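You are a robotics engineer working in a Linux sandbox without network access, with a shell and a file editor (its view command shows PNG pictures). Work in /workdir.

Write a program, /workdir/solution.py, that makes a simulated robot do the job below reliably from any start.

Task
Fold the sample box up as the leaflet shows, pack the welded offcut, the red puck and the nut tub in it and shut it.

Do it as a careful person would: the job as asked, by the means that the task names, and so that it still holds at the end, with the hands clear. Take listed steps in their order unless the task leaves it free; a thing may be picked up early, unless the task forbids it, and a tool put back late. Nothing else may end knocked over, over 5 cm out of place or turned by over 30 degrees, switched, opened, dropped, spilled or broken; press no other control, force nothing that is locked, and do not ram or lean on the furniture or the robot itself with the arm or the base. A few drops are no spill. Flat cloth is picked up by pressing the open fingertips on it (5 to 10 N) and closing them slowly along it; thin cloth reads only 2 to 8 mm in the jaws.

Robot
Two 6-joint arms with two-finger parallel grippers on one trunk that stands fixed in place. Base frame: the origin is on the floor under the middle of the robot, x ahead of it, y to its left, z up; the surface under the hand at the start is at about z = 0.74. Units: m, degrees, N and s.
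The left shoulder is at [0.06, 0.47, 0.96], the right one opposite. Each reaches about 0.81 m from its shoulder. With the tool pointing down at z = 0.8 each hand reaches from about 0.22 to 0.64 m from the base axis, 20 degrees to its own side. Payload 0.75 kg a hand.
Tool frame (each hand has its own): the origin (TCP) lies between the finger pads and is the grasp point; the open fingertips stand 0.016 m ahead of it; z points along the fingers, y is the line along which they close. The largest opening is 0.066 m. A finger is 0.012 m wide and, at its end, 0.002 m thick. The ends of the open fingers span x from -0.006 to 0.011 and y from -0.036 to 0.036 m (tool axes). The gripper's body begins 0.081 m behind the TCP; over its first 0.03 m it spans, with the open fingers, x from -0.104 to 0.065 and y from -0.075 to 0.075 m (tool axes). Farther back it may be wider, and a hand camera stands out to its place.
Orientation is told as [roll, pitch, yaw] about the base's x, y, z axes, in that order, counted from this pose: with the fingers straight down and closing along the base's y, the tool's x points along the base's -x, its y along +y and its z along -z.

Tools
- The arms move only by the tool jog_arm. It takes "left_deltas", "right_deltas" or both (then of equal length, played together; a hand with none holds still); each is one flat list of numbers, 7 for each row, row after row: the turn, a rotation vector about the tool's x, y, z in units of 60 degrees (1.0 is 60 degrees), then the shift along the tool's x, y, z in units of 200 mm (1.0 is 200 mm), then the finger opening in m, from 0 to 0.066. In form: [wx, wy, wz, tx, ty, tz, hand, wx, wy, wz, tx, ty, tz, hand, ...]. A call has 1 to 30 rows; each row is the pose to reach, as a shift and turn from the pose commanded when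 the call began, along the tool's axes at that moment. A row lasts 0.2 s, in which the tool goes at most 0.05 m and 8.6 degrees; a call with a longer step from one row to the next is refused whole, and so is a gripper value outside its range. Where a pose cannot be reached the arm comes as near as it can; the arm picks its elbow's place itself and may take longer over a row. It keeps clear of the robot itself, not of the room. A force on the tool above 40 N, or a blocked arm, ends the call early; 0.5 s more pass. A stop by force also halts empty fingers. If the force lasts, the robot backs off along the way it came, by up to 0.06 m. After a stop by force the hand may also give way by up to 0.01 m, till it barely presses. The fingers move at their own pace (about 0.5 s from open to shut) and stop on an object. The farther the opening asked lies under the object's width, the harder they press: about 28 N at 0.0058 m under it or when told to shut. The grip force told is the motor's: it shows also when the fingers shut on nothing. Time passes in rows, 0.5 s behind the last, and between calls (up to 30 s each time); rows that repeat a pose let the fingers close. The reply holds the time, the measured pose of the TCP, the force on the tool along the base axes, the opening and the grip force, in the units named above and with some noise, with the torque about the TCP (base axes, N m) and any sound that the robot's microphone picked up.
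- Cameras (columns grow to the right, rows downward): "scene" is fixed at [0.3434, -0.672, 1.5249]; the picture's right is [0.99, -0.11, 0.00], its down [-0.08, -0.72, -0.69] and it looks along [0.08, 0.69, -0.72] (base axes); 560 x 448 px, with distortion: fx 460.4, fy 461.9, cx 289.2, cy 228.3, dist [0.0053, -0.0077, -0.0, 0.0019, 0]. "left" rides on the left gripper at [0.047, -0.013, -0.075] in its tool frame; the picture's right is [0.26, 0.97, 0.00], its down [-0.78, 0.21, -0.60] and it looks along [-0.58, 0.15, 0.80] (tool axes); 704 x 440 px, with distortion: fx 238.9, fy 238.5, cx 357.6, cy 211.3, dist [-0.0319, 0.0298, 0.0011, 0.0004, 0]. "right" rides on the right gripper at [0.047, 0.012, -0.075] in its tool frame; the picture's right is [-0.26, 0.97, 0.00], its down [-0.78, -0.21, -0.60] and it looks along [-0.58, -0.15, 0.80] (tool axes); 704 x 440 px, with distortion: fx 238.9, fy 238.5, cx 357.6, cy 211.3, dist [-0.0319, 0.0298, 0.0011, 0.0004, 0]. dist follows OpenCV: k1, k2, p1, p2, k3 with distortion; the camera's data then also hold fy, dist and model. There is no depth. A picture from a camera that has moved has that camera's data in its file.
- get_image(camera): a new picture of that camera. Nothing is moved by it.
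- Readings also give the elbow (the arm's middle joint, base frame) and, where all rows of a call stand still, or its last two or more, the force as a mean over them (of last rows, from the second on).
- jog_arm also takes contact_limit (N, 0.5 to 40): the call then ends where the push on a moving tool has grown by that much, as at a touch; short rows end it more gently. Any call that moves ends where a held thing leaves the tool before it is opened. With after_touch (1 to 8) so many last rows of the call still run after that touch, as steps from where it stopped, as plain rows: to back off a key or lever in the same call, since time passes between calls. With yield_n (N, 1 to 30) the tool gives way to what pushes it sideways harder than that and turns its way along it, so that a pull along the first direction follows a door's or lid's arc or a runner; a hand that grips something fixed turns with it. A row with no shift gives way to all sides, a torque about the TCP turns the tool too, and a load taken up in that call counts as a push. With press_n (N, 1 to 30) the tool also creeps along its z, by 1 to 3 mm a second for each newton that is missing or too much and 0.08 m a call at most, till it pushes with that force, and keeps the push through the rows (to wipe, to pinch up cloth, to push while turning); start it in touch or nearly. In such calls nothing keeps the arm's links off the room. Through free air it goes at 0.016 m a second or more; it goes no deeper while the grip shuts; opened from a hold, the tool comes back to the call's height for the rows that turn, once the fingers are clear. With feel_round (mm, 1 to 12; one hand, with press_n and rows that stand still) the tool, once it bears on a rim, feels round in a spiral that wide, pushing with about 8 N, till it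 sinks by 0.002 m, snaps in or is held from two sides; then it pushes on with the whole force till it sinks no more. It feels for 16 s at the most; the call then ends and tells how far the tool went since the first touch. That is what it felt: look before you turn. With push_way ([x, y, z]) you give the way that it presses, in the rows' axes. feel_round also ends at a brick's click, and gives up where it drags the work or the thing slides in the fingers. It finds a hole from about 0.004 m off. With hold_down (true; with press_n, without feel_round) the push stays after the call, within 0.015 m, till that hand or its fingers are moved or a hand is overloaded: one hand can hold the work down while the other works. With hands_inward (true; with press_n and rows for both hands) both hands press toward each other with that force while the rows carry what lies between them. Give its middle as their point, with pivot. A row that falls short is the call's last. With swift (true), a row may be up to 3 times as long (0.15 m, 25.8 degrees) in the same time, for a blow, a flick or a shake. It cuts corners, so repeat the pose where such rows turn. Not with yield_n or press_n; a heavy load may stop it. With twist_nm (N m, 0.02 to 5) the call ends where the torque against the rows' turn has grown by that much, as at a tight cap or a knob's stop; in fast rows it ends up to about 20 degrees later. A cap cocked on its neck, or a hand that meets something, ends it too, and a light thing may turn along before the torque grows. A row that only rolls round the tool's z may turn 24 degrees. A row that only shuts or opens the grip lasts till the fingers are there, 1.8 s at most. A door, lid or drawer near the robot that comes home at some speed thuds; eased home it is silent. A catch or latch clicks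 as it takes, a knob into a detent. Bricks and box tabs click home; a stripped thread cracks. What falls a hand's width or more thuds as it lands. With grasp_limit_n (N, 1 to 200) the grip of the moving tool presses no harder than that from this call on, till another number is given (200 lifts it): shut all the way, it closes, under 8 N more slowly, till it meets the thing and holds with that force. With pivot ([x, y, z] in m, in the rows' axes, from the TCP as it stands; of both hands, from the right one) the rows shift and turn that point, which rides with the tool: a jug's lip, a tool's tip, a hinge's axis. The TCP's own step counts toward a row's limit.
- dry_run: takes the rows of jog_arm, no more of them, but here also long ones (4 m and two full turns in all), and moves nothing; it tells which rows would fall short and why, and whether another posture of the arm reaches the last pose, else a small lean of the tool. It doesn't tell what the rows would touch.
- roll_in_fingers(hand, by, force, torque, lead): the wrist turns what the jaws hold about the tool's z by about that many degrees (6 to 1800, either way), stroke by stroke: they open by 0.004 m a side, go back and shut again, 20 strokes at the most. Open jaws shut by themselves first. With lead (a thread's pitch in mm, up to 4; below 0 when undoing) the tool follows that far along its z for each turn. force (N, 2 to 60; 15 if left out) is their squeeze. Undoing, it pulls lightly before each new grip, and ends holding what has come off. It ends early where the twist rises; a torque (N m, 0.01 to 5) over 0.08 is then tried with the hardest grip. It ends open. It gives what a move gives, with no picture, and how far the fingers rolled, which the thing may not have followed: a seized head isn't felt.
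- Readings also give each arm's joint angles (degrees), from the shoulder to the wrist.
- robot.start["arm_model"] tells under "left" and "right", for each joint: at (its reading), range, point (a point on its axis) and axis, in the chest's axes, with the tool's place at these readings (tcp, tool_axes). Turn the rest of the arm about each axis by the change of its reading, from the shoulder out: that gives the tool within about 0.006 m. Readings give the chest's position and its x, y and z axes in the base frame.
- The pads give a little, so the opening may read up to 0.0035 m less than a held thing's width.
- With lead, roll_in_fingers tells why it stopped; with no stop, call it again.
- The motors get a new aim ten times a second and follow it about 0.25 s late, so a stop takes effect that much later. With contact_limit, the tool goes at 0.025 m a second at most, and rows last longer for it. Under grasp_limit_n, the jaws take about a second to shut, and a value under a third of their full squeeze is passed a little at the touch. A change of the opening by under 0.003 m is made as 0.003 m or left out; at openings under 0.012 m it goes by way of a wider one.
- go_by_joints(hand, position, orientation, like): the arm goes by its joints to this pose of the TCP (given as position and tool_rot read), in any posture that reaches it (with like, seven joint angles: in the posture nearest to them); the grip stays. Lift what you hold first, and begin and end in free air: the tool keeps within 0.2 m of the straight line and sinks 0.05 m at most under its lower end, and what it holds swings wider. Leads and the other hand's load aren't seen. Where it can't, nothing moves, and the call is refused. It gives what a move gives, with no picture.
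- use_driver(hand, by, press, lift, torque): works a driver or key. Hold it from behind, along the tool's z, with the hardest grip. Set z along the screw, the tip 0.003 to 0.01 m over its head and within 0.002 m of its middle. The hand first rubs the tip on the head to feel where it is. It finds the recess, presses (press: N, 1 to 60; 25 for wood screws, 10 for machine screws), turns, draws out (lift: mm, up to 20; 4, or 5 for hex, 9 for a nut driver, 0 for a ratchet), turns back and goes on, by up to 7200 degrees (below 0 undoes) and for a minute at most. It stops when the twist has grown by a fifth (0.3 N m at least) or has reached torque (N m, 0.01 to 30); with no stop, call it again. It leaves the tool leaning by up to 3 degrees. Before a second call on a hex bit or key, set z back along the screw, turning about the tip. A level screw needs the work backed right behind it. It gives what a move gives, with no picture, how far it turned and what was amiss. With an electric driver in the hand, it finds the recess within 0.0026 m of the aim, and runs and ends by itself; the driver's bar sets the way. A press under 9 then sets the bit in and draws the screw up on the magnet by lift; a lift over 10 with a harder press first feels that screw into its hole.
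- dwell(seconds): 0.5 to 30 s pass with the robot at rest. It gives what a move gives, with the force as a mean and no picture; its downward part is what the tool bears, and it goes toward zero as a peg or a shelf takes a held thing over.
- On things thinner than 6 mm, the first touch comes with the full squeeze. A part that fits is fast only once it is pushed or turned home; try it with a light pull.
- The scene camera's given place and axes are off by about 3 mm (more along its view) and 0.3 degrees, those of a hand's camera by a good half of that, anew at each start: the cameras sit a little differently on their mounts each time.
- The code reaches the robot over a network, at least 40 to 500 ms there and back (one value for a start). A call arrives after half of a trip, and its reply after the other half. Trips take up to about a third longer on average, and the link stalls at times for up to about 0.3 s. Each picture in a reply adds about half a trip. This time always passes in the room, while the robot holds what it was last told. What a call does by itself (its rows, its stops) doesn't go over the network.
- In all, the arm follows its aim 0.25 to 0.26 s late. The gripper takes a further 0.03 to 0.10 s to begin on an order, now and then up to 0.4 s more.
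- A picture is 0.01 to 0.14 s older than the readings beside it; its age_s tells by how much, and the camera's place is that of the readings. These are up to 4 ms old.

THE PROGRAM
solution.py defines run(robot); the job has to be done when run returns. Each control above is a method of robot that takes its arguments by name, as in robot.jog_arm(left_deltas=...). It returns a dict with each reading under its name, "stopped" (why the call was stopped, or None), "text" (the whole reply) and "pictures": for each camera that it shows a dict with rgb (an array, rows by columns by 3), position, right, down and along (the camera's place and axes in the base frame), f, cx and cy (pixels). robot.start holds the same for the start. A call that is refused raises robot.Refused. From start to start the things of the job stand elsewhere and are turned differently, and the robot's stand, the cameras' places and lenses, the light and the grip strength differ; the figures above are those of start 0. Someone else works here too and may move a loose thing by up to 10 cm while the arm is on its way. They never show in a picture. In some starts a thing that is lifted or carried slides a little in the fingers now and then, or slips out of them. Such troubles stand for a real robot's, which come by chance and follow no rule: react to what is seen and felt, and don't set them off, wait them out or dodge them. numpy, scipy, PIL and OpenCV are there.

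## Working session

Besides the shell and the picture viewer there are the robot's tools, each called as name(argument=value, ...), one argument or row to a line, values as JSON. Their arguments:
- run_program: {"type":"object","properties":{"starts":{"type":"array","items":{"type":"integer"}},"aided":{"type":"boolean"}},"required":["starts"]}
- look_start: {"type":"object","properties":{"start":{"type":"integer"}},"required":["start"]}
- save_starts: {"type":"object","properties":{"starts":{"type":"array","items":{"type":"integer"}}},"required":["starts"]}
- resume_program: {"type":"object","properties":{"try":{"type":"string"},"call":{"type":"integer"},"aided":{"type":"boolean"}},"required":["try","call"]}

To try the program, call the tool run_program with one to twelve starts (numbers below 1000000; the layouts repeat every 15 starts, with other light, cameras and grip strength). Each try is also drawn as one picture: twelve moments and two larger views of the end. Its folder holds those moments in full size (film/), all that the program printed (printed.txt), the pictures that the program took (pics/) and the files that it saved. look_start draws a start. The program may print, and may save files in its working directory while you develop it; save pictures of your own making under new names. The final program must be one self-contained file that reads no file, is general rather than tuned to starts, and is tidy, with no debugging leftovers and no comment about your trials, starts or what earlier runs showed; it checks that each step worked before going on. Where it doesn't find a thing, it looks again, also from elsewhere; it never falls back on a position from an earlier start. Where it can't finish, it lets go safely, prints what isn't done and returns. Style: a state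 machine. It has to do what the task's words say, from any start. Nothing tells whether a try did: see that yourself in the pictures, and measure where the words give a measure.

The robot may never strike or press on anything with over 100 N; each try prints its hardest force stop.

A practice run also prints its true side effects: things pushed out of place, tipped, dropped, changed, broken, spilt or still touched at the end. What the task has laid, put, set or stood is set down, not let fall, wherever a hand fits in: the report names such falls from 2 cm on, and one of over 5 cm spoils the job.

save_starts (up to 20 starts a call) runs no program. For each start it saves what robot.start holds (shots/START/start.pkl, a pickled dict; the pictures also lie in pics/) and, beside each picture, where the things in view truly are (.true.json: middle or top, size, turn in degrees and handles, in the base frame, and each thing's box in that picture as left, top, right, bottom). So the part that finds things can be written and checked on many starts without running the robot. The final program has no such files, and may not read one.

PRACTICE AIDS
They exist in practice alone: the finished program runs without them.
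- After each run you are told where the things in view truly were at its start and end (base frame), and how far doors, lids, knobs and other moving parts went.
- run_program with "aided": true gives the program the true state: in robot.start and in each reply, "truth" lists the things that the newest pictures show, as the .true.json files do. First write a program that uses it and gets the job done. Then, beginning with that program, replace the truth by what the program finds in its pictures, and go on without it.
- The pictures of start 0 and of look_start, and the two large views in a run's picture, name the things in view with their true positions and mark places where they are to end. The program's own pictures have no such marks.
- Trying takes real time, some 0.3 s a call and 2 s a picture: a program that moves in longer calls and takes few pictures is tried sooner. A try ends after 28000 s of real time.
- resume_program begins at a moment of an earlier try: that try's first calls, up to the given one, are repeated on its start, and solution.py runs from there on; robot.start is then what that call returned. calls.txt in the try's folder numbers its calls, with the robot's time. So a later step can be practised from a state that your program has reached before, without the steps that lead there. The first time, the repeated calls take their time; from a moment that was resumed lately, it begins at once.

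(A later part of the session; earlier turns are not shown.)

```bash
cd /workdir; cat dev/core.py
```

```text
import cv2
import numpy as np
from scipy.ndimage import map_coordinates
from scipy.optimize import least_squares
from scipy.spatial.distance import cdist
from scipy.spatial.transform import Rotation

# Lengths are in millimetres, angles in degrees and forces in newtons throughout.

HANDS = ('left', 'right')
X, Y, Z = np.eye(3)
TABLE = 740.0


def vec(*v):
    return np.array(v, float)


def unit(v):
    return np.asarray(v, float) / np.linalg.norm(v)


def rot(v):
    """Rotation matrix of a rotation vector."""
    return cv2.Rodrigues(np.radians(np.asarray(v, float)))[0]


def rotvec(R):
    return Rotation.from_matrix(R).as_rotvec(degrees=True)


def sin(a):
    return np.sin(np.radians(a))


def cos(a):
    return np.cos(np.radians(a))


def atan2(y, x):
    return np.degrees(np.arctan2(y, x))


def acos(c):
    return np.degrees(np.arccos(np.clip(c, -1, 1)))


def wrap(a):
    return (a + 180) % 360 - 180


def orthonormal(M):
    u, _, vt = np.linalg.svd(np.asarray(M, float))
    return u @ vt


def frame(z, y):
    """Tool axes with the fingers along z, closing as nearly along y as can be."""
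    z = unit(z)
    y = unit(y - z * (z @ y))
    return np.c_[np.cross(y, z), y, z]


# ---------------------------------------------------------------- arm kinematics

SHOULDER = {'left': vec(60, 470, 960), 'right': vec(60, -470, 960)}
JOINT_SIGN = {'left': -1.0, 'right': 1.0}
UPPER_ARM, ELBOW_BEND, FOREARM, WRIST_TO_TCP = np.hypot(300, 60), atan2(60, 300), 300.0, 199.7
FLANGE = np.array([[0, 0, 1.0], [0, 1, 0], [-1, 0, 0]])
FINGERS_DOWN = np.diag([-1.0, 1.0, -1.0])
JOINT_RANGE = np.array([[-175, 175], [-104, 70], [2, 178], [-175, 175], [-105, 126], [-175, 175]])
EASY_RANGE = np.array([[-160, 160], [-96, 62], [10, 170], [-125, 125], [8, 118], [-145, 145]])
JOINT_STIFFNESS = 1000 * np.radians(vec(48, 280, 280, 78, 40, 10))   # N mm a degree


def forward(hand, q):
    """TCP, tool axes, and the Jacobian (shift and turn of the TCP for a degree of each joint)."""
    s = JOINT_SIGN[hand]
    waist = rot(Z * s * q[0])
    elbow = SHOULDER[hand] + waist @ rot(Y * (q[1] + ELBOW_BEND)) @ Z * UPPER_ARM
    forearm = waist @ rot(Y * (q[1] + q[2] - 90))
    wrist = elbow + forearm @ X * FOREARM
    rolled = forearm @ rot(X * s * q[3])
    R = rolled @ rot(Y * q[4]) @ rot(X * s * q[5]) @ FLANGE
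    p = wrist + WRIST_TO_TCP * R[:, 2]
    axes = np.array([s * Z, waist @ Y, waist @ Y, s * forearm @ X, rolled @ Y, s * R[:, 2]])
    arms = p - np.array([SHOULDER[hand], SHOULDER[hand], elbow, wrist, wrist, wrist])
    return p, R, np.r_[np.radians(np.cross(axes, arms)).T, axes.T]


def inverse(hand, p, R, near=None):
    s = JOINT_SIGN[hand]
    w = p - WRIST_TO_TCP * R[:, 2] - SHOULDER[hand]
    d = np.linalg.norm(w)
    waist = atan2(w[1], w[0])
    shoulder = atan2(np.hypot(w[0], w[1]), w[2]) - ELBOW_BEND \
        - acos((UPPER_ARM ** 2 + d * d - FOREARM ** 2) / (2 * UPPER_ARM * d))
    elbow = acos((d * d - UPPER_ARM ** 2 - FOREARM ** 2) / (2 * UPPER_ARM * FOREARM)) + ELBOW_BEND
    M = (rot(Z * waist) @ rot(Y * (shoulder + elbow - 90))).T @ R @ FLANGE.T
    q = vec(s * waist, shoulder, elbow, s * atan2(M[1, 0], -M[2, 0]), acos(M[0, 0]), s * atan2(M[0, 1], M[0, 2]))
    flipped = np.r_[q[:3], wrap(q[3] + 180), -q[4], wrap(q[5] + 180)]
    return flipped if near is not None and abs(flipped - near).sum() < abs(q - near).sum() else q


def stretch(hand, p, R):
    """Distance from the shoulder to the wrist."""
    return np.linalg.norm(p - WRIST_TO_TCP * R[:, 2] - SHOULDER[hand])


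def servo_lag(q):
    """How far each joint rests from its command: a sag, and half the width of its friction band."""
    reach = UPPER_ARM * sin(q[1] + ELBOW_BEND) + FOREARM * sin(q[1] + q[2])
    lowering, raising = 0.22, 1.65 + (reach - 380) * 0.005
    return vec(0, (raising + lowering) / 2, 0.42, 0, 0.1, 0), vec(0.08, (raising - lowering) / 2, 0.55, 0.2, 0.25, 0.15)


# ---------------------------------------------------------------- the box

CARD = 3.0


class Panel:
    """A piece of the blank. Box axes: from the middle of the base, y toward the lid, z up from the table."""

    def __init__(self, parent, pivot, axis, outline):
        self.parent, self.axis = parent, np.asarray(axis, float)
        self.pivot = vec(*pivot, CARD / 2)
        self.outline = np.array(outline, float)


def whole(half):
    return half + [(-x, y) for x, y in half[::-1]]


def lay_out_blank():
    panels = {
        'base': Panel(None, (0, 0), Z, whole([(84, -59.2), (84, 59)])),
        'front': Panel('base', (0, -59.2), -X, whole([(84, -59.2), (85.5, -64), (85.5, -96.4)])),
        'top': Panel('front', (0, -96.4), -X, whole([(81.2, -96.4), (81.2, -103.1)])),
        'inner': Panel('top', (0, -103.1), -X, whole([(81.2, -103.1), (78.4, -138), (63, -138), (61.6, -141),
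                                                      (30, -141), (28.6, -138)])),
        'back': Panel('base', (0, 59), X, whole([(84, 59), (84, 96)])),
        'lid': Panel('back', (0, 96), X, whole([(79.7, 96), (79.7, 204)])),
        'flap': Panel('lid', (0, 204), X, whole([(74.5, 204), (63.3, 232.7)])),
    }
    for s in (1, -1):
        def mirrored(points):
            return [(s * x, y) for x, y in points]
        panels['side', s] = Panel('base', (84 * s, 0), -s * Y, mirrored([(84, -56.2), (120.9, -56.2), (120.9, 56.2), (84, 56.2)]))
        panels['front ear', s] = Panel(('side', s), (0, -55.7), -X, mirrored([(87, -56.2), (87, -103), (109, -103), (119, -83), (119, -56.2)]))
        panels['back ear', s] = Panel(('side', s), (0, 55.7), X, mirrored([(87, 56.2), (87, 100.1), (109, 100.1), (119, 80.2), (119, 56.2)]))
        panels['wing', s] = Panel('lid', (79.5 * s, 0), -s * Y, mirrored([(79.7, 197.5), (108.4, 186.5), (108.4, 134.6), (102.8, 122.9), (96.9, 113.7),
                                                                          (91.2, 107.7), (85.2, 103.8), (79.7, 102.7)]))
    return panels


PANELS = lay_out_blank()
NAMES = list(PANELS)
HINGES = NAMES[1:]


def chain(name):
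    return [] if name == 'base' else chain(PANELS[name].parent) + [name]


def place_panels(angles, origin=np.zeros(3), axes=np.eye(3)):
    """Rotation and shift that take each panel from the flat blank to its place."""
    placed = {'base': (axes, origin)}
    for name in HINGES:
        panel = PANELS[name]
        R, t = placed[panel.parent]
        turn = rot(panel.axis * angles.get(name, 0.0))
        placed[name] = (R @ turn, t + R @ (panel.pivot - turn @ panel.pivot))
    return placed


def inside(outline, points):
    a, b = outline, np.roll(outline, -1, 0)
    x, y = points[:, :1], points[:, 1:2]
    crossing = a[:, 0] + (y - a[:, 1]) * (b[:, 0] - a[:, 0]) / (b[:, 1] - a[:, 1] + 1e-12)
    return (((a[:, 1] > y) != (b[:, 1] > y)) & (x < crossing)).sum(1) % 2 == 1


def sample_edges(step=4.0):
    """Points along the panels' edges: panel number, place on the blank, outward normal, and whether it is a crease."""
    rows = []
    for number, panel in enumerate(PANELS.values()):
        for a, b in zip(panel.outline, np.roll(panel.outline, -1, 0)):
            length = np.linalg.norm(b - a)
            if length < 8:
                continue
            normal = vec(b[1] - a[1], a[0] - b[0]) / length
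            if inside(panel.outline, ((a + b) / 2 + normal)[None])[0]:
                normal = -normal
            for share in np.linspace(2.5 / length, 1 - 2.5 / length, max(2, int(length / step))):
                point = a + (b - a) * share
                crease = any(inside(other.outline, (point + 0.5 * normal)[None])[0] for other in PANELS.values())
                rows.append((number, *point, CARD / 2, *normal, 0, crease))
    rows = np.array(rows)
    return rows[:, 0].astype(int), rows[:, 1:4], rows[:, 4:7], rows[:, 7] > 0


EDGE_PANEL, EDGE_POINT, EDGE_NORMAL, EDGE_IS_CREASE = sample_edges()


def cast(placed, eye, targets):
    """For each ray from the eye to a target and each panel: at what share of the way the ray meets it (inf if never)."""
    hits = np.full((len(targets), len(NAMES)), np.inf)
    for number, name in enumerate(NAMES):
        R, t = placed[name]
        start = (eye - t) @ R
        ways = (targets - eye) @ R
        for level in (CARD, 0.0) if start[2] < CARD / 2 else (0.0, CARD):
            share = (level - start[2]) / (ways[:, 2] + 1e-12)
            met = (share > 0) & inside(PANELS[name].outline, start[:2] + share[:, None] * ways[:, :2])
            hits[met, number] = share[met]
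    return hits


# ---------------------------------------------------------------- cameras

MOUNT = {
    'left': (vec(47, -12.5, -75), orthonormal([[0.2574, -0.7752, -0.5769], [0.9663, 0.2064, 0.1537], [0, -0.597, 0.8022]])),
    'right': (vec(47, 12.5, -75), orthonormal([[-0.2554, -0.7753, -0.5777], [0.9668, -0.2052, -0.152], [0, -0.5973, 0.802]])),
}
TIP = vec(3.5, 0, 16.4)   # middle of the closed fingertips, in tool axes


class View:
    """A picture, with the lens and the place of its camera."""

    def __init__(self, picture):
        self.rgb = np.asarray(picture['rgb'], np.float32)
        self.eye = 1000 * np.array(picture['position'], float)
        self.axes = orthonormal(np.array([picture['right'], picture['down'], picture['along']]).T)
        self.K = np.array([[picture['f'], 0, picture['cx']], [0, picture.get('fy', picture['f']), picture['cy']], [0, 0, 1.0]])
        self.dist = np.array(picture.get('dist', np.zeros(5)), float)

    def project(self, points):
        c = (points - self.eye) @ self.axes
        depth = np.maximum(c[..., 2], 0.1)
        x, y = c[..., 0] / depth, c[..., 1] / depth
        k1, k2, p1, p2, k3 = self.dist
        r2 = np.minimum(x * x + y * y, 6)
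        gain = 1 + r2 * (k1 + r2 * (k2 + r2 * k3))
        u = x * gain + 2 * p1 * x * y + p2 * (r2 + 2 * x * x)
        v = y * gain + p1 * (r2 + 2 * y * y) + 2 * p2 * x * y
        return np.stack([self.K[0, 0] * u + self.K[0, 2], self.K[1, 1] * v + self.K[1, 2]], -1)

    def rays(self, pixels):
        flat = cv2.undistortPointsIter(np.asarray(pixels, float).reshape(-1, 1, 2), self.K, self.dist, None, None, (3, 30, 1e-9))
        return np.c_[flat.reshape(-1, 2), np.ones(len(flat))] @ self.axes.T

    def on_level(self, pixels, z):
        rays = self.rays(pixels)
        return self.eye + rays * ((z - self.eye[2]) / rays[:, 2])[:, None]

    def colours(self, pixels):
        at = [pixels[..., 1], pixels[..., 0]]
        return np.stack([map_coordinates(self.rgb[..., k], at, order=1) for k in range(3)], -1)

    def normals(self, points, along, outward):
        """Pixels of points on edges, and the edges' outward normals in the picture."""
        pixels = self.project(points)
        tangent = self.project(points + 0.1 * along) - pixels
        normal = np.c_[tangent[:, 1], -tangent[:, 0]] / (np.linalg.norm(tangent, axis=1)[:, None] + 1e-9)
        return pixels, normal * np.sign(((self.project(points + 0.1 * outward) - pixels) * normal).sum(1))[:, None]

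    def find_steps(self, pixels, normals, reach, accept):
        """How far along each normal the nearest strong step in colour lies that `accept` allows (nan if none)."""
        half = 5
        offsets = np.arange(-np.ceil(reach.max()) - half / 2, np.ceil(reach.max()) + half / 2 + 0.1, 0.5)
        across = np.c_[normals[:, 1], -normals[:, 0]][:, None]
        line = pixels[:, None] + offsets[None, :, None] * normals[:, None]
        colour = sum(self.colours(line + k * across) for k in (-1, 0, 1)) / 3
        within, beyond = colour[:, :-2 * half], colour[:, 2 * half:]
        middle = offsets[half:-half]
        strength = np.linalg.norm(colour[:, half + 2:2 - half] - colour[:, half - 2:-half - 2], axis=-1)
        peak = np.zeros(strength.shape, bool)
        peak[:, 1:-1] = (strength[:, 1:-1] >= strength[:, :-2]) & (strength[:, 1:-1] >= strength[:, 2:])
        allowed = peak & accept(within, beyond) & (abs(middle) <= reach[:, None]) & (strength > 7)
        score = np.where(allowed, np.minimum(strength, 40) * (1.3 - abs(middle) / reach[:, None]), 0)
        best, rows = np.clip(score.argmax(1), 1, len(middle) - 2), np.arange(len(pixels))
        a, b, c = (strength[rows, best + k] for k in (-1, 0, 1))
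        found = middle[best] + 0.25 * (a - c) / np.minimum(a - 2 * b + c, -1e-6)
        return np.where(score.max(1) > 0, found, np.nan)


def is_dark(c):
    return c.max(-1) < 62


def is_card(c):
    r, g, b = c[..., 0], c[..., 1], c[..., 2]
    return (r > 1.05 * g) & (r < 1.5 * g) & (b < 0.9 * g) & (b > 0.45 * g) & (r > 55)


def is_green(c):
    return (c[..., 1] > 1.17 * c[..., 0]) & (c[..., 1] > c[..., 2]) & (c[..., 1] > 30)


def finger_lines(opening):
    """Points, directions and outward sides of the edges that the hand's camera sees of its fingers."""
    rows = []
    for s in (1, -1):
        gap = opening / 2
        rows += [(x, s * gap, 16.5, *X, *Z) for x in np.linspace(0, 7, 8)]
        rows += [(-1.35 - 0.359 * d, s * (gap + 0.098 * d), 16.56 - d, 0.359, -0.098 * s, 1, *-X) for d in np.linspace(3, 42, 14)]
        rows += [(8.23 + 0.213 * d, s * (gap + 2.76 + 0.395 * d), 16.56 - d, 0.213, 0.395 * s, -1, *X) for d in np.linspace(3, 25, 12)]
    rows = np.array(rows)
    return rows[:, :3], rows[:, 3:6], rows[:, 6:]


def calibrate_mount(hand, picture, opening):
    """Where the camera sits on the hand, told by the outline of the open fingers."""
    view = View(picture)
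    points, along, outward = finger_lines(opening)

    def seat(x):
        view.eye, view.axes = MOUNT[hand][0] + x[:3], rot(x[3:]) @ MOUNT[hand][1]

    x = np.zeros(6)
    for reach, scale in ((11, 3), (4, 1), (2, 0.3)):
        seat(x)
        pixels, normals = view.normals(points, along, outward)
        steps = view.find_steps(pixels, normals, np.full(len(points), reach),
                                lambda a, b: (a.max(-1) < 80) & (b.max(-1) > a.max(-1) + 25))
        seen = np.isfinite(steps)

        def misfit(x):
            seat(x)
            return np.r_[(((view.project(points) - pixels) * normals).sum(1) - steps)[seen], 0.2 * x[:3], 3 * x[3:]]
        x = least_squares(misfit, x, loss='soft_l1', f_scale=scale).x
    seat(x)
    return view.eye, view.axes


# ---------------------------------------------------------------- what is known of the box and the arms

POSE, ANGLES = slice(0, 6), slice(6, 6 + len(HINGES))
ARM = {'left': slice(21, 30), 'right': slice(30, 39)}
SCENE, JITTER, STATE_SIZE = slice(39, 45), slice(45, 51), 51
SLOT = {name: ANGLES.start + k for k, name in enumerate(HINGES)}


class Belief:
    """Gaussian estimate of the box's pose, its hinge angles, the arms' joint offsets and the scene camera's seat."""

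    def __init__(self):
        self.x = np.zeros(STATE_SIZE)
        self.x[2] = TABLE
        spread = np.full(STATE_SIZE, 0.02)
        spread[SCENE] = [4, 4, 4, 0.35, 0.35, 0.35]
        for hand in HANDS:
            spread[ARM[hand]] = [0.8, 0.8, 0.8, 2, 1.5, 2.5, 3, 3, 3]
        self.cov = np.diag(spread ** 2)
< truncated lines 357-419 >
...a, given)
        arm = R @ self.mount[camera][0]
        view.eye, view.axes = p + arm + self.x[JITTER][:3], rot(self.x[JITTER][3:]) @ R @ self.mount[camera][1]
        jacobian[:3] += np.radians(np.cross(jacobian[3:].T, arm)).T
        change[:, ARM[camera]] = np.c_[jacobian, np.eye(6)[:, :3]]
        change[:, JITTER] = np.eye(6)
        return change

    def edges(self, view, camera_change):
        """The box's edges that the view should show: pixels, normals, their change with the state, and whether card lies behind."""
        placed = self.placed()
        R = np.array([placed[name][0] for name in NAMES])[EDGE_PANEL]
        t = np.array([placed[name][1] for name in NAMES])[EDGE_PANEL]
        points = np.einsum('nij,nj->ni', R, EDGE_POINT) + t
        outward, up = np.einsum('nij,nj->ni', R, EDGE_NORMAL), R[:, :, 2]
        along = np.cross(up, outward)
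        _, normals = view.normals(points, along, outward)
        lean = ((view.project(points + up) - view.project(points)) * normals).sum(1)
        points = points + up * np.sign(lean)[:, None] * CARD / 2
        pixels = view.project(points)
        gradient = np.stack([((view.project(points + 0.05 * e) - pixels) * normals).sum(1) / 0.05 for e in np.eye(3)], 1)
        scale = np.linalg.norm(gradient, axis=1) + 1e-9
        height, width = view.rgb.shape[:2]
        shown = (pixels.min(1) > 5) & (pixels[:, 0] < width - 6) & (pixels[:, 1] < height - 6) \
            & ((points - view.eye) @ view.axes[:, 2] > 25)
        sideways = gradient / scale[:, None] ** 2
        distance = np.linalg.norm(points - view.eye, axis=1)
        shown &= (1 - cast(placed, view.eye, points + 0.5 * sideways).min(1)) * distance < 2.5
        behind = np.minimum(cast(placed, view.eye, points + 1.5 * sideways).min(1), cast(placed, view.eye, points + 4 * sideways).min(1))
        on_card = np.isfinite(behind)
        shown &= ~on_card | ((behind - 1) * distance > 5)

        def turning(pivot):
            return np.radians(np.cross(points - pivot, gradient))
        change = -np.c_[gradient, turning(view.eye)] @ camera_change
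        change[:, POSE] += np.c_[gradient, turning(self.origin)]
        for name in HINGES:
            R, t = placed[name]
            moved = np.isin(EDGE_PANEL, [k for k, other in enumerate(NAMES) if name in chain(other)])
            change[:, SLOT[name]] = moved * (turning(R @ PANELS[name].pivot + t) @ (R @ PANELS[name].axis))
        return np.nonzero(shown)[0], pixels[shown], normals[shown], change[shown], on_card[shown]

    def absorb(self, view, camera, given):
        """Fit the estimate to the edges in a view. Returns the edge points that fit, and those that were looked for."""
        self.reset(JITTER, 0, [0.4, 0.4, 0.4, 0.06, 0.06, 0.06])
        prior, information = self.x.copy(), np.linalg.inv(self.cov)
        fitting = index = np.zeros(0, int)
        for limit, tolerance in ((30, 6), (18, 3), (10, 1.5), (5, 0.8), (3, 0.5), (2, 0.4)):
            index, pixels, normals, change, on_card = self.edges(view, self.seat(view, camera, given))
            if len(index) < 8:
                break
            reach = np.clip(3 * np.sqrt(((change @ self.cov) * change).sum(1)), 2, limit)
            steps = view.find_steps(pixels, normals, reach, lambda a, b: is_card(a) & np.where(
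                on_card[:, None], is_card(b), ~is_card(b) & (is_green(b) | ~is_dark(b))))
            seen = np.isfinite(steps)
            H, steps, noise = change[seen], steps[seen], np.where(on_card[seen], 2.5, 1.0) * (0.6 + tolerance)
            update = np.zeros(STATE_SIZE)
            for easing in (3, 1.5, 1, 1):
                weight = 1 / (1 + ((steps - H @ update) / (tolerance * easing)) ** 2) / noise ** 2
                total = information + H.T @ (weight[:, None] * H)
                update = np.linalg.solve(total, H.T @ (weight * steps) + information @ (prior - self.x))
            self.x += update
            fitting = index[seen][abs(steps - H @ update) < 1]
        else:
            self.cov = np.linalg.inv(total)
        self.seat(view, camera, given)
        return fitting, index

    def support(self, view, camera, given, name, angle):
        """How well a view bears out that a crease stands near an angle."""
        trial = self.copy()
        trial.expect(name, angle, 7)
        moved = [k for k, other in enumerate(NAMES) if name in chain(other)]
        fitting, sought = (np.isin(EDGE_PANEL[index], moved).sum() for index in trial.absorb(view, camera, given))
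        return fitting / (sought + 8)


# ---------------------------------------------------------------- moving the arms

OPEN = 66.0
MOST_LEAD = vec(3, 0.7, 0.7, 1.5, 1.5, 1)


class Trouble(Exception):
    """A move or a step did not go as planned."""


class Aim:
    """What a hand is to do: its TCP, tool axes, finger opening, and the force it puts on what it touches."""

    def __init__(self, p, R, opening, push=(0, 0, 0)):
        self.p, self.R, self.opening, self.push = np.asarray(p, float), R, opening, np.asarray(push, float)

    @staticmethod
    def tip(point, R, opening, finger=0, push=(0, 0, 0)):
        """With the end of one finger (+1 or -1), or the middle between both (0), at a point."""
        return Aim(point - R @ (TIP + Y * finger * opening / 2), R, opening, push)

    def fingertip(self, finger=0):
        return self.p + self.R @ (TIP + Y * finger * self.opening / 2)

    def but(self, shift=(0, 0, 0), opening=None, push=None):
        return Aim(self.p + shift, self.R, self.opening if opening is None else opening, self.push if push is None else push)

    def toward(self, other, share):
        def mix(a, b):
            return a + (b - a) * share
        return Aim(mix(self.p, other.p), self.R @ rot(share * rotvec(self.R.T @ other.R)),
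                   mix(self.opening, other.opening), mix(self.push, other.push))


class Arm:
    def __init__(self, hand, reply):
        self.hand = hand
        self.read(reply)
        self.wanted = self.q.copy()                    # joint readings aimed at
        self.sent = self.q - servo_lag(self.q)[0]      # joint angles of the last command
        self.way = np.zeros(6)                         # which way each joint last went
        self.aimed_opening, self.push = min(self.opening, OPEN), np.zeros(3)
        self.resting = self.q.copy()                   # `wanted`, without the part that makes the push
        self.lead = np.zeros(6)                        # added to the command to overcome a load

    def read(self, reply):
        hand = self.hand
        R = Rotation.from_euler('xyz', reply[hand + '_tool_rot'], degrees=True).as_matrix() @ FINGERS_DOWN
        self.q = inverse(hand, 1000 * np.array(reply[hand + '_position']), R, np.delete(reply[hand + '_joint angles'], 2))
        self.opening, self.grip = 1000 * reply[hand + '_opening'], reply[hand + '_grasp_force']
        self.force = np.array(reply[hand + '_force'])

    def rows(self, belief, aims):
        """jog_arm rows for the aims, led so as to make up for the joints' sag and friction."""
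        start, axes, _ = forward(self.hand, self.sent)
        rows = []
        for aim in aims:
            self.resting = q = belief.joints(self.hand, aim.p, aim.R, self.resting)
            q = q + forward(self.hand, q)[2][:3].T @ aim.push / np.radians(1) / JOINT_STIFFNESS
            self.way = np.clip(self.way + (q - self.wanted) / 0.15, -1, 1)
            sag, band = servo_lag(q)
            self.wanted, self.sent = q, q + self.lead - sag + band * self.way * max(0, 1 - np.linalg.norm(aim.push) / 14)
            self.aimed_opening, self.push = aim.opening, aim.push
            p, R, _ = forward(self.hand, self.sent)
            rows += [*rotvec(axes.T @ R) / 60, *(p - start) @ axes / 200, np.clip(aim.opening, 0, OPEN) / 1000]
        return [float(v) for v in rows]

    def settle(self):
        """In free air the readings tell where the command really lies."""
        sag, band = servo_lag(self.q)
        middle = self.q - sag
        self.sent = np.where(abs(self.way) > 0.99, middle + band * self.way,
                             np.clip(self.sent, middle - 1.3 * band, middle + 1.3 * band))
        self.wanted = self.q.copy()

    def lean_in(self, gain=0.9):
        """Lead the command by what a load has held the joints back."""
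        self.lead = np.clip(self.lead + gain * (self.resting - self.q), -MOST_LEAD, MOST_LEAD)

    def halt(self):
        self.sent, self.wanted, self.resting = self.q.copy(), self.q.copy(), self.q.copy()
        self.way, self.push, self.lead = np.zeros(6), np.zeros(3), np.zeros(6)


class Body:
    """The robot: moves its hands to aims given in true places, and keeps the belief up to date with its pictures."""

    def __init__(self, robot):
        self.robot = robot
        self.arms = {hand: Arm(hand, robot.start) for hand in HANDS}
        self.belief = Belief()

    def call(self, control, **arguments):
        reply = getattr(self.robot, control)(**arguments)
        if 'left_position' in reply:
            for arm in self.arms.values():
                arm.read(reply)
        return reply

    def aim(self, hand):
        arm = self.arms[hand]
        return Aim(*self.belief.tool(hand, arm.resting)[:2], arm.aimed_opening, arm.push)

    def actual(self, hand):
        arm = self.arms[hand]
        return Aim(*self.belief.tool(hand, arm.q)[:2], arm.opening)

    def move(self, paths, step=25.0, turn=6.0, stay=0, free=False, **options):
        """Take each hand through its list of aims (of equal length), at most `step` mm and `turn` degrees a row."""
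        paths = {hand: [self.aim(hand)] + list(path) for hand, path in paths.items()}
        if free:
            for hand in paths:
                self.arms[hand].lead = np.zeros(6)
        aims = {hand: [] for hand in paths}
        for k in range(1, len(next(iter(paths.values())))):
            pairs = {hand: (path[k - 1], path[k]) for hand, path in paths.items()}
            count = int(np.ceil(max(max(np.linalg.norm(b.p - a.p) / step, np.linalg.norm(rotvec(a.R.T @ b.R)) / turn,
                                        np.linalg.norm(b.push - a.push) / 4, 0.5) for a, b in pairs.values()) - 1e-6))
            for hand, (a, b) in pairs.items():
                aims[hand] += [a.toward(b, (i + 1) / count) for i in range(count)]
        for hand, row in aims.items():
            row += row[-1:] * stay
            for aim in row:
                if not reachable(hand, aim):
                    raise Trouble(f'the {hand} hand cannot reach {aim.p.round()}')
        for first in range(0, len(row), 30):
            deltas = {hand + '_deltas': self.arms[hand].rows(self.belief, aims[hand][first:first + 30]) for hand in aims}
            reply = self.call('jog_arm', **deltas, **options)
            if reply['stopped']:
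                for arm in self.arms.values():
                    arm.halt()
                raise Trouble(reply['stopped'])
        if free:
            for hand in aims:
                self.arms[hand].settle()
        return reply

    def miss(self, hand):
        return np.linalg.norm(self.actual(hand).p - self.aim(hand).p)

    def reach(self, goals, within=1.5, **options):
        """Move through free air, and correct until the hands are there."""
        for _ in range(3):
            self.move({hand: [goal] for hand, goal in goals.items()}, free=True, **options)
            goals = {hand: goal for hand, goal in goals.items() if self.miss(hand) > within}
            if not goals:
                break

    def shove(self, paths, **options):
        """Move against a light load, and make up for how far the hands were held back."""
        self.move(paths, **options)
        for hand in paths:
            self.arms[hand].lean_in()

    def picture(self, camera):
        return self.call('get_image', camera=camera)['pictures'][camera]

    def look(self, camera, name=None, guesses=()):
        """Bring the belief up to date with a picture; a crease's angle is sought from each of the guesses."""
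        view = View(self.picture(camera))
        given = (view.eye, view.axes) if camera == 'scene' else self.arms[camera].q
        if name:
            self.belief.expect(name, max(guesses, key=lambda guess: self.belief.support(view, camera, given, name, guess)), 7)
        view.fitting, view.sought = self.belief.absorb(view, camera, given)
        return view


def reachable(hand, aim, margin=0.0):
    q = inverse(hand, aim.p, aim.R)
    return stretch(hand, aim.p, aim.R) < 600 - margin \
        and bool(((q > JOINT_RANGE[:, 0] + 2 + margin / 2) & (q < JOINT_RANGE[:, 1] - 2 - margin / 2)).all())


# ---------------------------------------------------------------- room for the hands

FINGER_SPHERES = np.array([(0, s * out, z, r) for s in (1, -1) for out, z, r in ((13, -30, 13), (21, -57, 19))], float)
BODY_SPHERES = np.array([(0, y, -97, 22) for y in (-55, -28, 0, 28, 55)]
                        + [(-84, 0, -104, 29), (-48, 0, -115, 24), (48, 0, -86, 24), (0, 0, -135, 36), (0, 0, -170, 36), (0, 0, -200, 40)], float)


def hand_spheres(aim):
    """The gripper and wrist, without the fingertips, as rows of centre and radius."""
    rows = np.concatenate([FINGER_SPHERES, BODY_SPHERES])
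    rows[:4, 1] += np.sign(rows[:4, 1]) * aim.opening / 2
    rows[:, :3] = aim.p + rows[:, :3] @ aim.R.T
    return rows


def gap_between(spheres, others):
    return (cdist(spheres[:, :3], others[:, :3]) - spheres[:, 3:] - others[:, 3]).min(initial=np.inf)


def freedom(hand, aim, obstacles):
    """The least of the margins, in mm, that an aim leaves to the arm's limits, the table, the robot's plate and obstacles."""
    margin = 590 - stretch(hand, aim.p, aim.R)
    if margin <= 0:
        return margin
    q = inverse(hand, aim.p, aim.R)
    spheres = hand_spheres(aim)
    centres, radii = spheres[:, :3], spheres[:, 3]
    to_plate = np.hypot(np.maximum(centres[:, 0] - 177, 0), np.maximum(centres[:, 2] - 830, 0)) - radii
    return min(margin, 2 * np.minimum(q - EASY_RANGE[:, 0], EASY_RANGE[:, 1] - q).min(),
               to_plate.min() - 18, 3 * ((centres[:, 2] - radii).min() - TABLE - 6), 2 * gap_between(spheres, obstacles))


def tool_axes(across, lean=0.0, roll=0.0, flip=1):
    """Fingers that close along the level direction `across`, with the wrist first leaned along
    Z x across by `lean` and then rolled toward `across` by `roll`. Finger `flip` is on the side of `across`."""
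    along = np.cross(Z, across)
    return rot(along * roll) @ frame(-Z * cos(lean) - along * sin(lean), flip * across)


def touch(point, R, opening, finger=0, push=(0, 0, 0), normal=Z):
    """The aim that brings the foremost corner of a fingertip to a point of a surface with that normal."""
    corners = np.array([(x, y * s, 0) for x in (-4.8, 4.8) for y in (0, 2.6) for s in ([finger] if finger else [1, -1])]) @ R.T
    return Aim.tip(point - normal * (corners @ normal).min(), R, opening, finger, push)
```

```bash
cd /workdir; sed -n 355,422p dev/core.py; cat solution.py; cat dev/head.py dev/aid.py
```

```text
            spread[ARM[hand]] = [0.8, 0.8, 0.8, 2, 1.5, 2.5, 3, 3, 3]
        self.cov = np.diag(spread ** 2)
        self.mount = dict(MOUNT)

    def copy(self):
        other = Belief()
        other.x, other.cov, other.mount = self.x.copy(), self.cov.copy(), self.mount
        return other

    def reset(self, index, value, spread):
        index = np.arange(STATE_SIZE)[index]
        self.x[index], self.cov[index], self.cov[:, index] = value, 0, 0
        self.cov[index, index] = np.square(spread)

    def loosen(self, shift, turn):
        """Allow for the box having slid on the table."""
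        self.cov[[0, 1, 5], [0, 1, 5]] += vec(shift, shift, turn) ** 2

    def expect(self, name, angle, spread):
        self.reset(SLOT[name], angle, spread)

    def angle(self, name):
        return self.x[SLOT[name]]

    def spread(self, name):
        return np.sqrt(self.cov[SLOT[name], SLOT[name]])

    @property
    def angles(self):
        return dict(zip(HINGES, self.x[ANGLES]))

    @property
    def origin(self):
        return self.x[:3].copy()

    @property
    def axes(self):
        return rot(vec(self.x[3], self.x[4], 0)) @ rot(Z * self.x[5])

    def to_world(self, point):
        return self.origin + np.asarray(point, float) @ self.axes.T

    def to_box(self, point):
        return (point - self.origin) @ self.axes

    def placed(self):
        return place_panels(self.angles, self.origin, self.axes)

    def tool(self, hand, q):
        offsets = self.x[ARM[hand]]
        p, R, jacobian = forward(hand, q + offsets[:6])
        return p + offsets[6:], R, jacobian

    def joints(self, hand, p, R, near=None):
        offsets = self.x[ARM[hand]]
        return inverse(hand, p - offsets[6:], R, near) - offsets[:6]

    def seat(self, view, camera, given):
        """Put the view's camera where the estimate has it. Returns how it shifts and turns with the state."""
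        change = np.zeros((6, STATE_SIZE))
        if camera == 'scene':
            view.eye, view.axes = given[0] + self.x[SCENE][:3], rot(self.x[SCENE][3:]) @ given[1]
            change[:, SCENE] = np.eye(6)
            return change
        p, R, jacobian = self.tool(camera, given)
        arm = R @ self.mount[camera][0]
        view.eye, view.axes = p + arm + self.x[JITTER][:3], rot(self.x[JITTER][3:]) @ R @ self.mount[camera][1]
        jacobian[:3] += np.radians(np.cross(jacobian[3:].T, arm)).T
import sys; sys.path.insert(0,'/workdir/dev')
from aid import *
from steps import *
class D(Dev,Hands): pass
def run(robot):
    try: job(robot)
    except Trouble as e: print('TROUBLE',e)
    print(' '*3000)
FE,BE,SN,SF,WN,WF,FF,BF=('front ear',-1),('back ear',-1),('side',-1),('side',1),('wing',-1),('wing',1),('front ear',1),('back ear',1)
def job(robot):
    b=D(robot); b.load('049_start13/state_461.pkl'); B=b.belief
    B.expect(BE,54,3)
    b.straddle(WF,174,80); b.save()
    b.carry(vec(410,0,0)); b.save()
    b.straddle(WN,174,80); b.save()
    b.tuck_ear(BE,180); b.save()
    b.tuck_ear(BF,180); b.save()
import sys; sys.path.insert(0,'/workdir/dev')
from aid import *
from steps import *
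class D(Dev,Hands): pass
def run(robot):
    try: job(robot)
    except Trouble as e: print('TROUBLE',e)
    print(' '*3000)
FE,BE,SN,SF,WN,WF,FF,BF=('front ear',-1),('back ear',-1),('side',-1),('side',1),('wing',-1),('wing',1),('front ear',1),('back ear',1)
import os,pickle,re,sys
from core import *
import core
np.set_printoptions(precision=1,suppress=True,linewidth=220)
KNOWN=set(['stopped','text','time','chest position','chest axes','truth','pictures','arm_model','taken','stops so far'])
TRUE={'front':'front wall','top':'wall top','inner':'inner wall','back':'back wall','lid':'lid','flap':'lid flap'}
for s,n in ((1,'right'),(-1,'left')):
    TRUE['side',s]=n+' side'; TRUE['front ear',s]=n+' front ear'; TRUE['back ear',s]=n+' back ear'; TRUE['wing',s]=n+' lid wing'
def short(k): return k if isinstance(k,str) else ''.join(w[0] for w in k[0].split()).upper()+'+-'[k[1]<0]
def draw(belief,view,path,scale=1):
    im=cv2.resize(view.rgb.astype(np.uint8)[...,::-1].copy(),None,fx=scale,fy=scale,interpolation=cv2.INTER_CUBIC)
    idx,px,n,_,oc=belief.edges(view,np.zeros((6,STATE_SIZE)))
    for i,p,o in zip(idx,px,oc):
        cv2.circle(im,tuple(int(v) for v in np.round(((p+.5)*scale-.5)*4)),3,((255,0,0) if o else (0,255,255)) if i in view.fitting else (0,0,255),-1,cv2.LINE_AA,2)
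    cv2.imwrite(path,im)
class Dev:
    """mixin: logging, truth, saved shots, resume"""
    def call(self,control,**kw):
        r=super().call(control,**kw); self.n=getattr(self,'n',0)+1; self.last=r
        if r.get('truth'): self.T={t['name'].replace('sample box ',''):t for t in r['truth']}
        ex={k:v for k,v in r.items() if k not in KNOWN and not k.startswith(('left_','right_')) and 'joints allow' not in k}
        for l in r.get('text','').split('\n'):
            if re.search('sound|click|thud|heard|micro',l): print('   SOUND',self.n,l[:120])
        if ex or r.get('stopped'): print('   !!',self.n,str(r.get('stopped') or ex)[:150])
        if 'left_force' in r:
            with open('log.pkl','ab') as f: pickle.dump((self.n,control,{h:(a.q,a.sent.copy(),a.way.copy(),a.push,a.force,np.array(r[h+'_wrist_torque']),a.opening,r[h+'_grasp_force'],a.resting) for h,a in self.arms.items()},self.true_angles()),f)
        return r
    def picture(self,camera):
        p=super().picture(camera); self.lastpic=p; return p
    def look(self,camera,*a,**k):
        before=self.belief.copy(); v=super().look(camera,*a,**k)
        pickle.dump(dict(cam=camera,pic=self.lastpic,q={h:a.q for h,a in self.arms.items()},o={h:a.opening for h,a in self.arms.items()},x=before.x,cov=before.cov,mount=before.mount,after=self.belief.x,truth=getattr(self,'T',None)),open(f'look_{self.n:03d}.pkl','wb'))
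        draw(self.belief,v,f'look_{self.n:03d}.jpg')
        return v
    def true_angles(self): return {k:self.T[v]['now'] for k,v in TRUE.items() if v in getattr(self,'T',{})}
    def report(self,tag='',hand=None,est=False):
        A=self.true_angles(); P=self.__dict__.setdefault('told',{}); s=''
        for k,a in A.items():
            e=self.belief.angle(k); off=est and abs(e-a)>4
            if abs(a-P.get(k,0))>2.4 or off: s+=f' {short(k)}={a:.0f}'+(f'({e:.0f})' if off else ''); P[k]=a
        t=getattr(self,'T',{}).get('sample box')
        if t:
            c=np.r_[1000*np.array(t['centre']),t['yaw']]
            if abs(c-P.get('box',0)).max()>3: s+=f" box{c.round().astype(int)}"; P['box']=c
            d=self.belief.x[[0,1,5]]-c[[0,1,3]]; d[2]=wrap(d[2])
            if est and abs(d).max()>5: s+=f' OFF{d}'
        for h in ([hand] if isinstance(hand,str) else hand or []):
            a=self.actual(h); m=self.aim(h); i=lambda v:np.round(v).astype(int)
            s+=f' |{h[0]} e{i((a.p-m.p)@self.belief.axes)} o{a.opening:.1f} F{i(self.arms[h].force@self.belief.axes)}'
        print(f'[{self.n}] {tag}:{s}')
    def seed(self):
        self.n=0; st=self.robot.start; self.T={t['name'].replace('sample box ',''):t for t in st['truth']}
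        k=int(re.search(r'start(\d+)',os.getcwd()).group(1))%15
        self.belief.reset([0,1,5],np.load('/workdir/dev/true_start_pose.npy')[k],[3,3,1])
        for h in HANDS: self.belief.mount[h]=calibrate_mount(h,st['pictures'][h],66)
    def save(self):
        pickle.dump((self.n,self.belief.x,self.belief.cov,self.belief.mount,{h:dict(a.__dict__) for h,a in self.arms.items()},getattr(self,'memory',None)),open(f'state_{self.n:03d}.pkl','wb')); print('   saved',self.n)
    def load(self,path):
        self.n,self.belief.x,self.belief.cov,self.belief.mount,arms,mem=pickle.load(open('/workdir/runs/'+path,'rb'))
        for h,d in arms.items(): self.arms[h].__dict__.update(d)
        if mem is not None: self.memory=mem
class DevBody(Dev,Body): pass
def down(heading,lean=0,spin=0): return rot(Z*heading)@rot(-Y*lean)@FINGERS_DOWN@rot(Z*spin)
def tips(b,h,tag=''):
    a=b.actual(h); o=[]; B=b.belief
    for fi in (-1,1):
        c=B.to_box(np.array([(x,y*fi,0) for x in (-4.8,4.8) for y in (0,2.6)])@a.R.T+a.fingertip(fi))
        o.append(np.r_[B.to_box(a.fingertip(fi))[:2],c[:,2].min()])
    A=' '.join(f'{short(k)}={v:.0f}' for k,v in b.true_angles().items() if abs(v)>0.9)
    t=getattr(b,'T',{}).get('sample box',dict(centre=[],yaw=0))
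    print(f'[{b.n}]',tag,o[0],o[1],f"o={a.opening:.1f}/{b.arms[h].aimed_opening:.1f} g={b.arms[h].grip}",'F',b.arms[h].force@B.axes,A,[round(1000*v) for v in t['centre']],t['yaw'])
```

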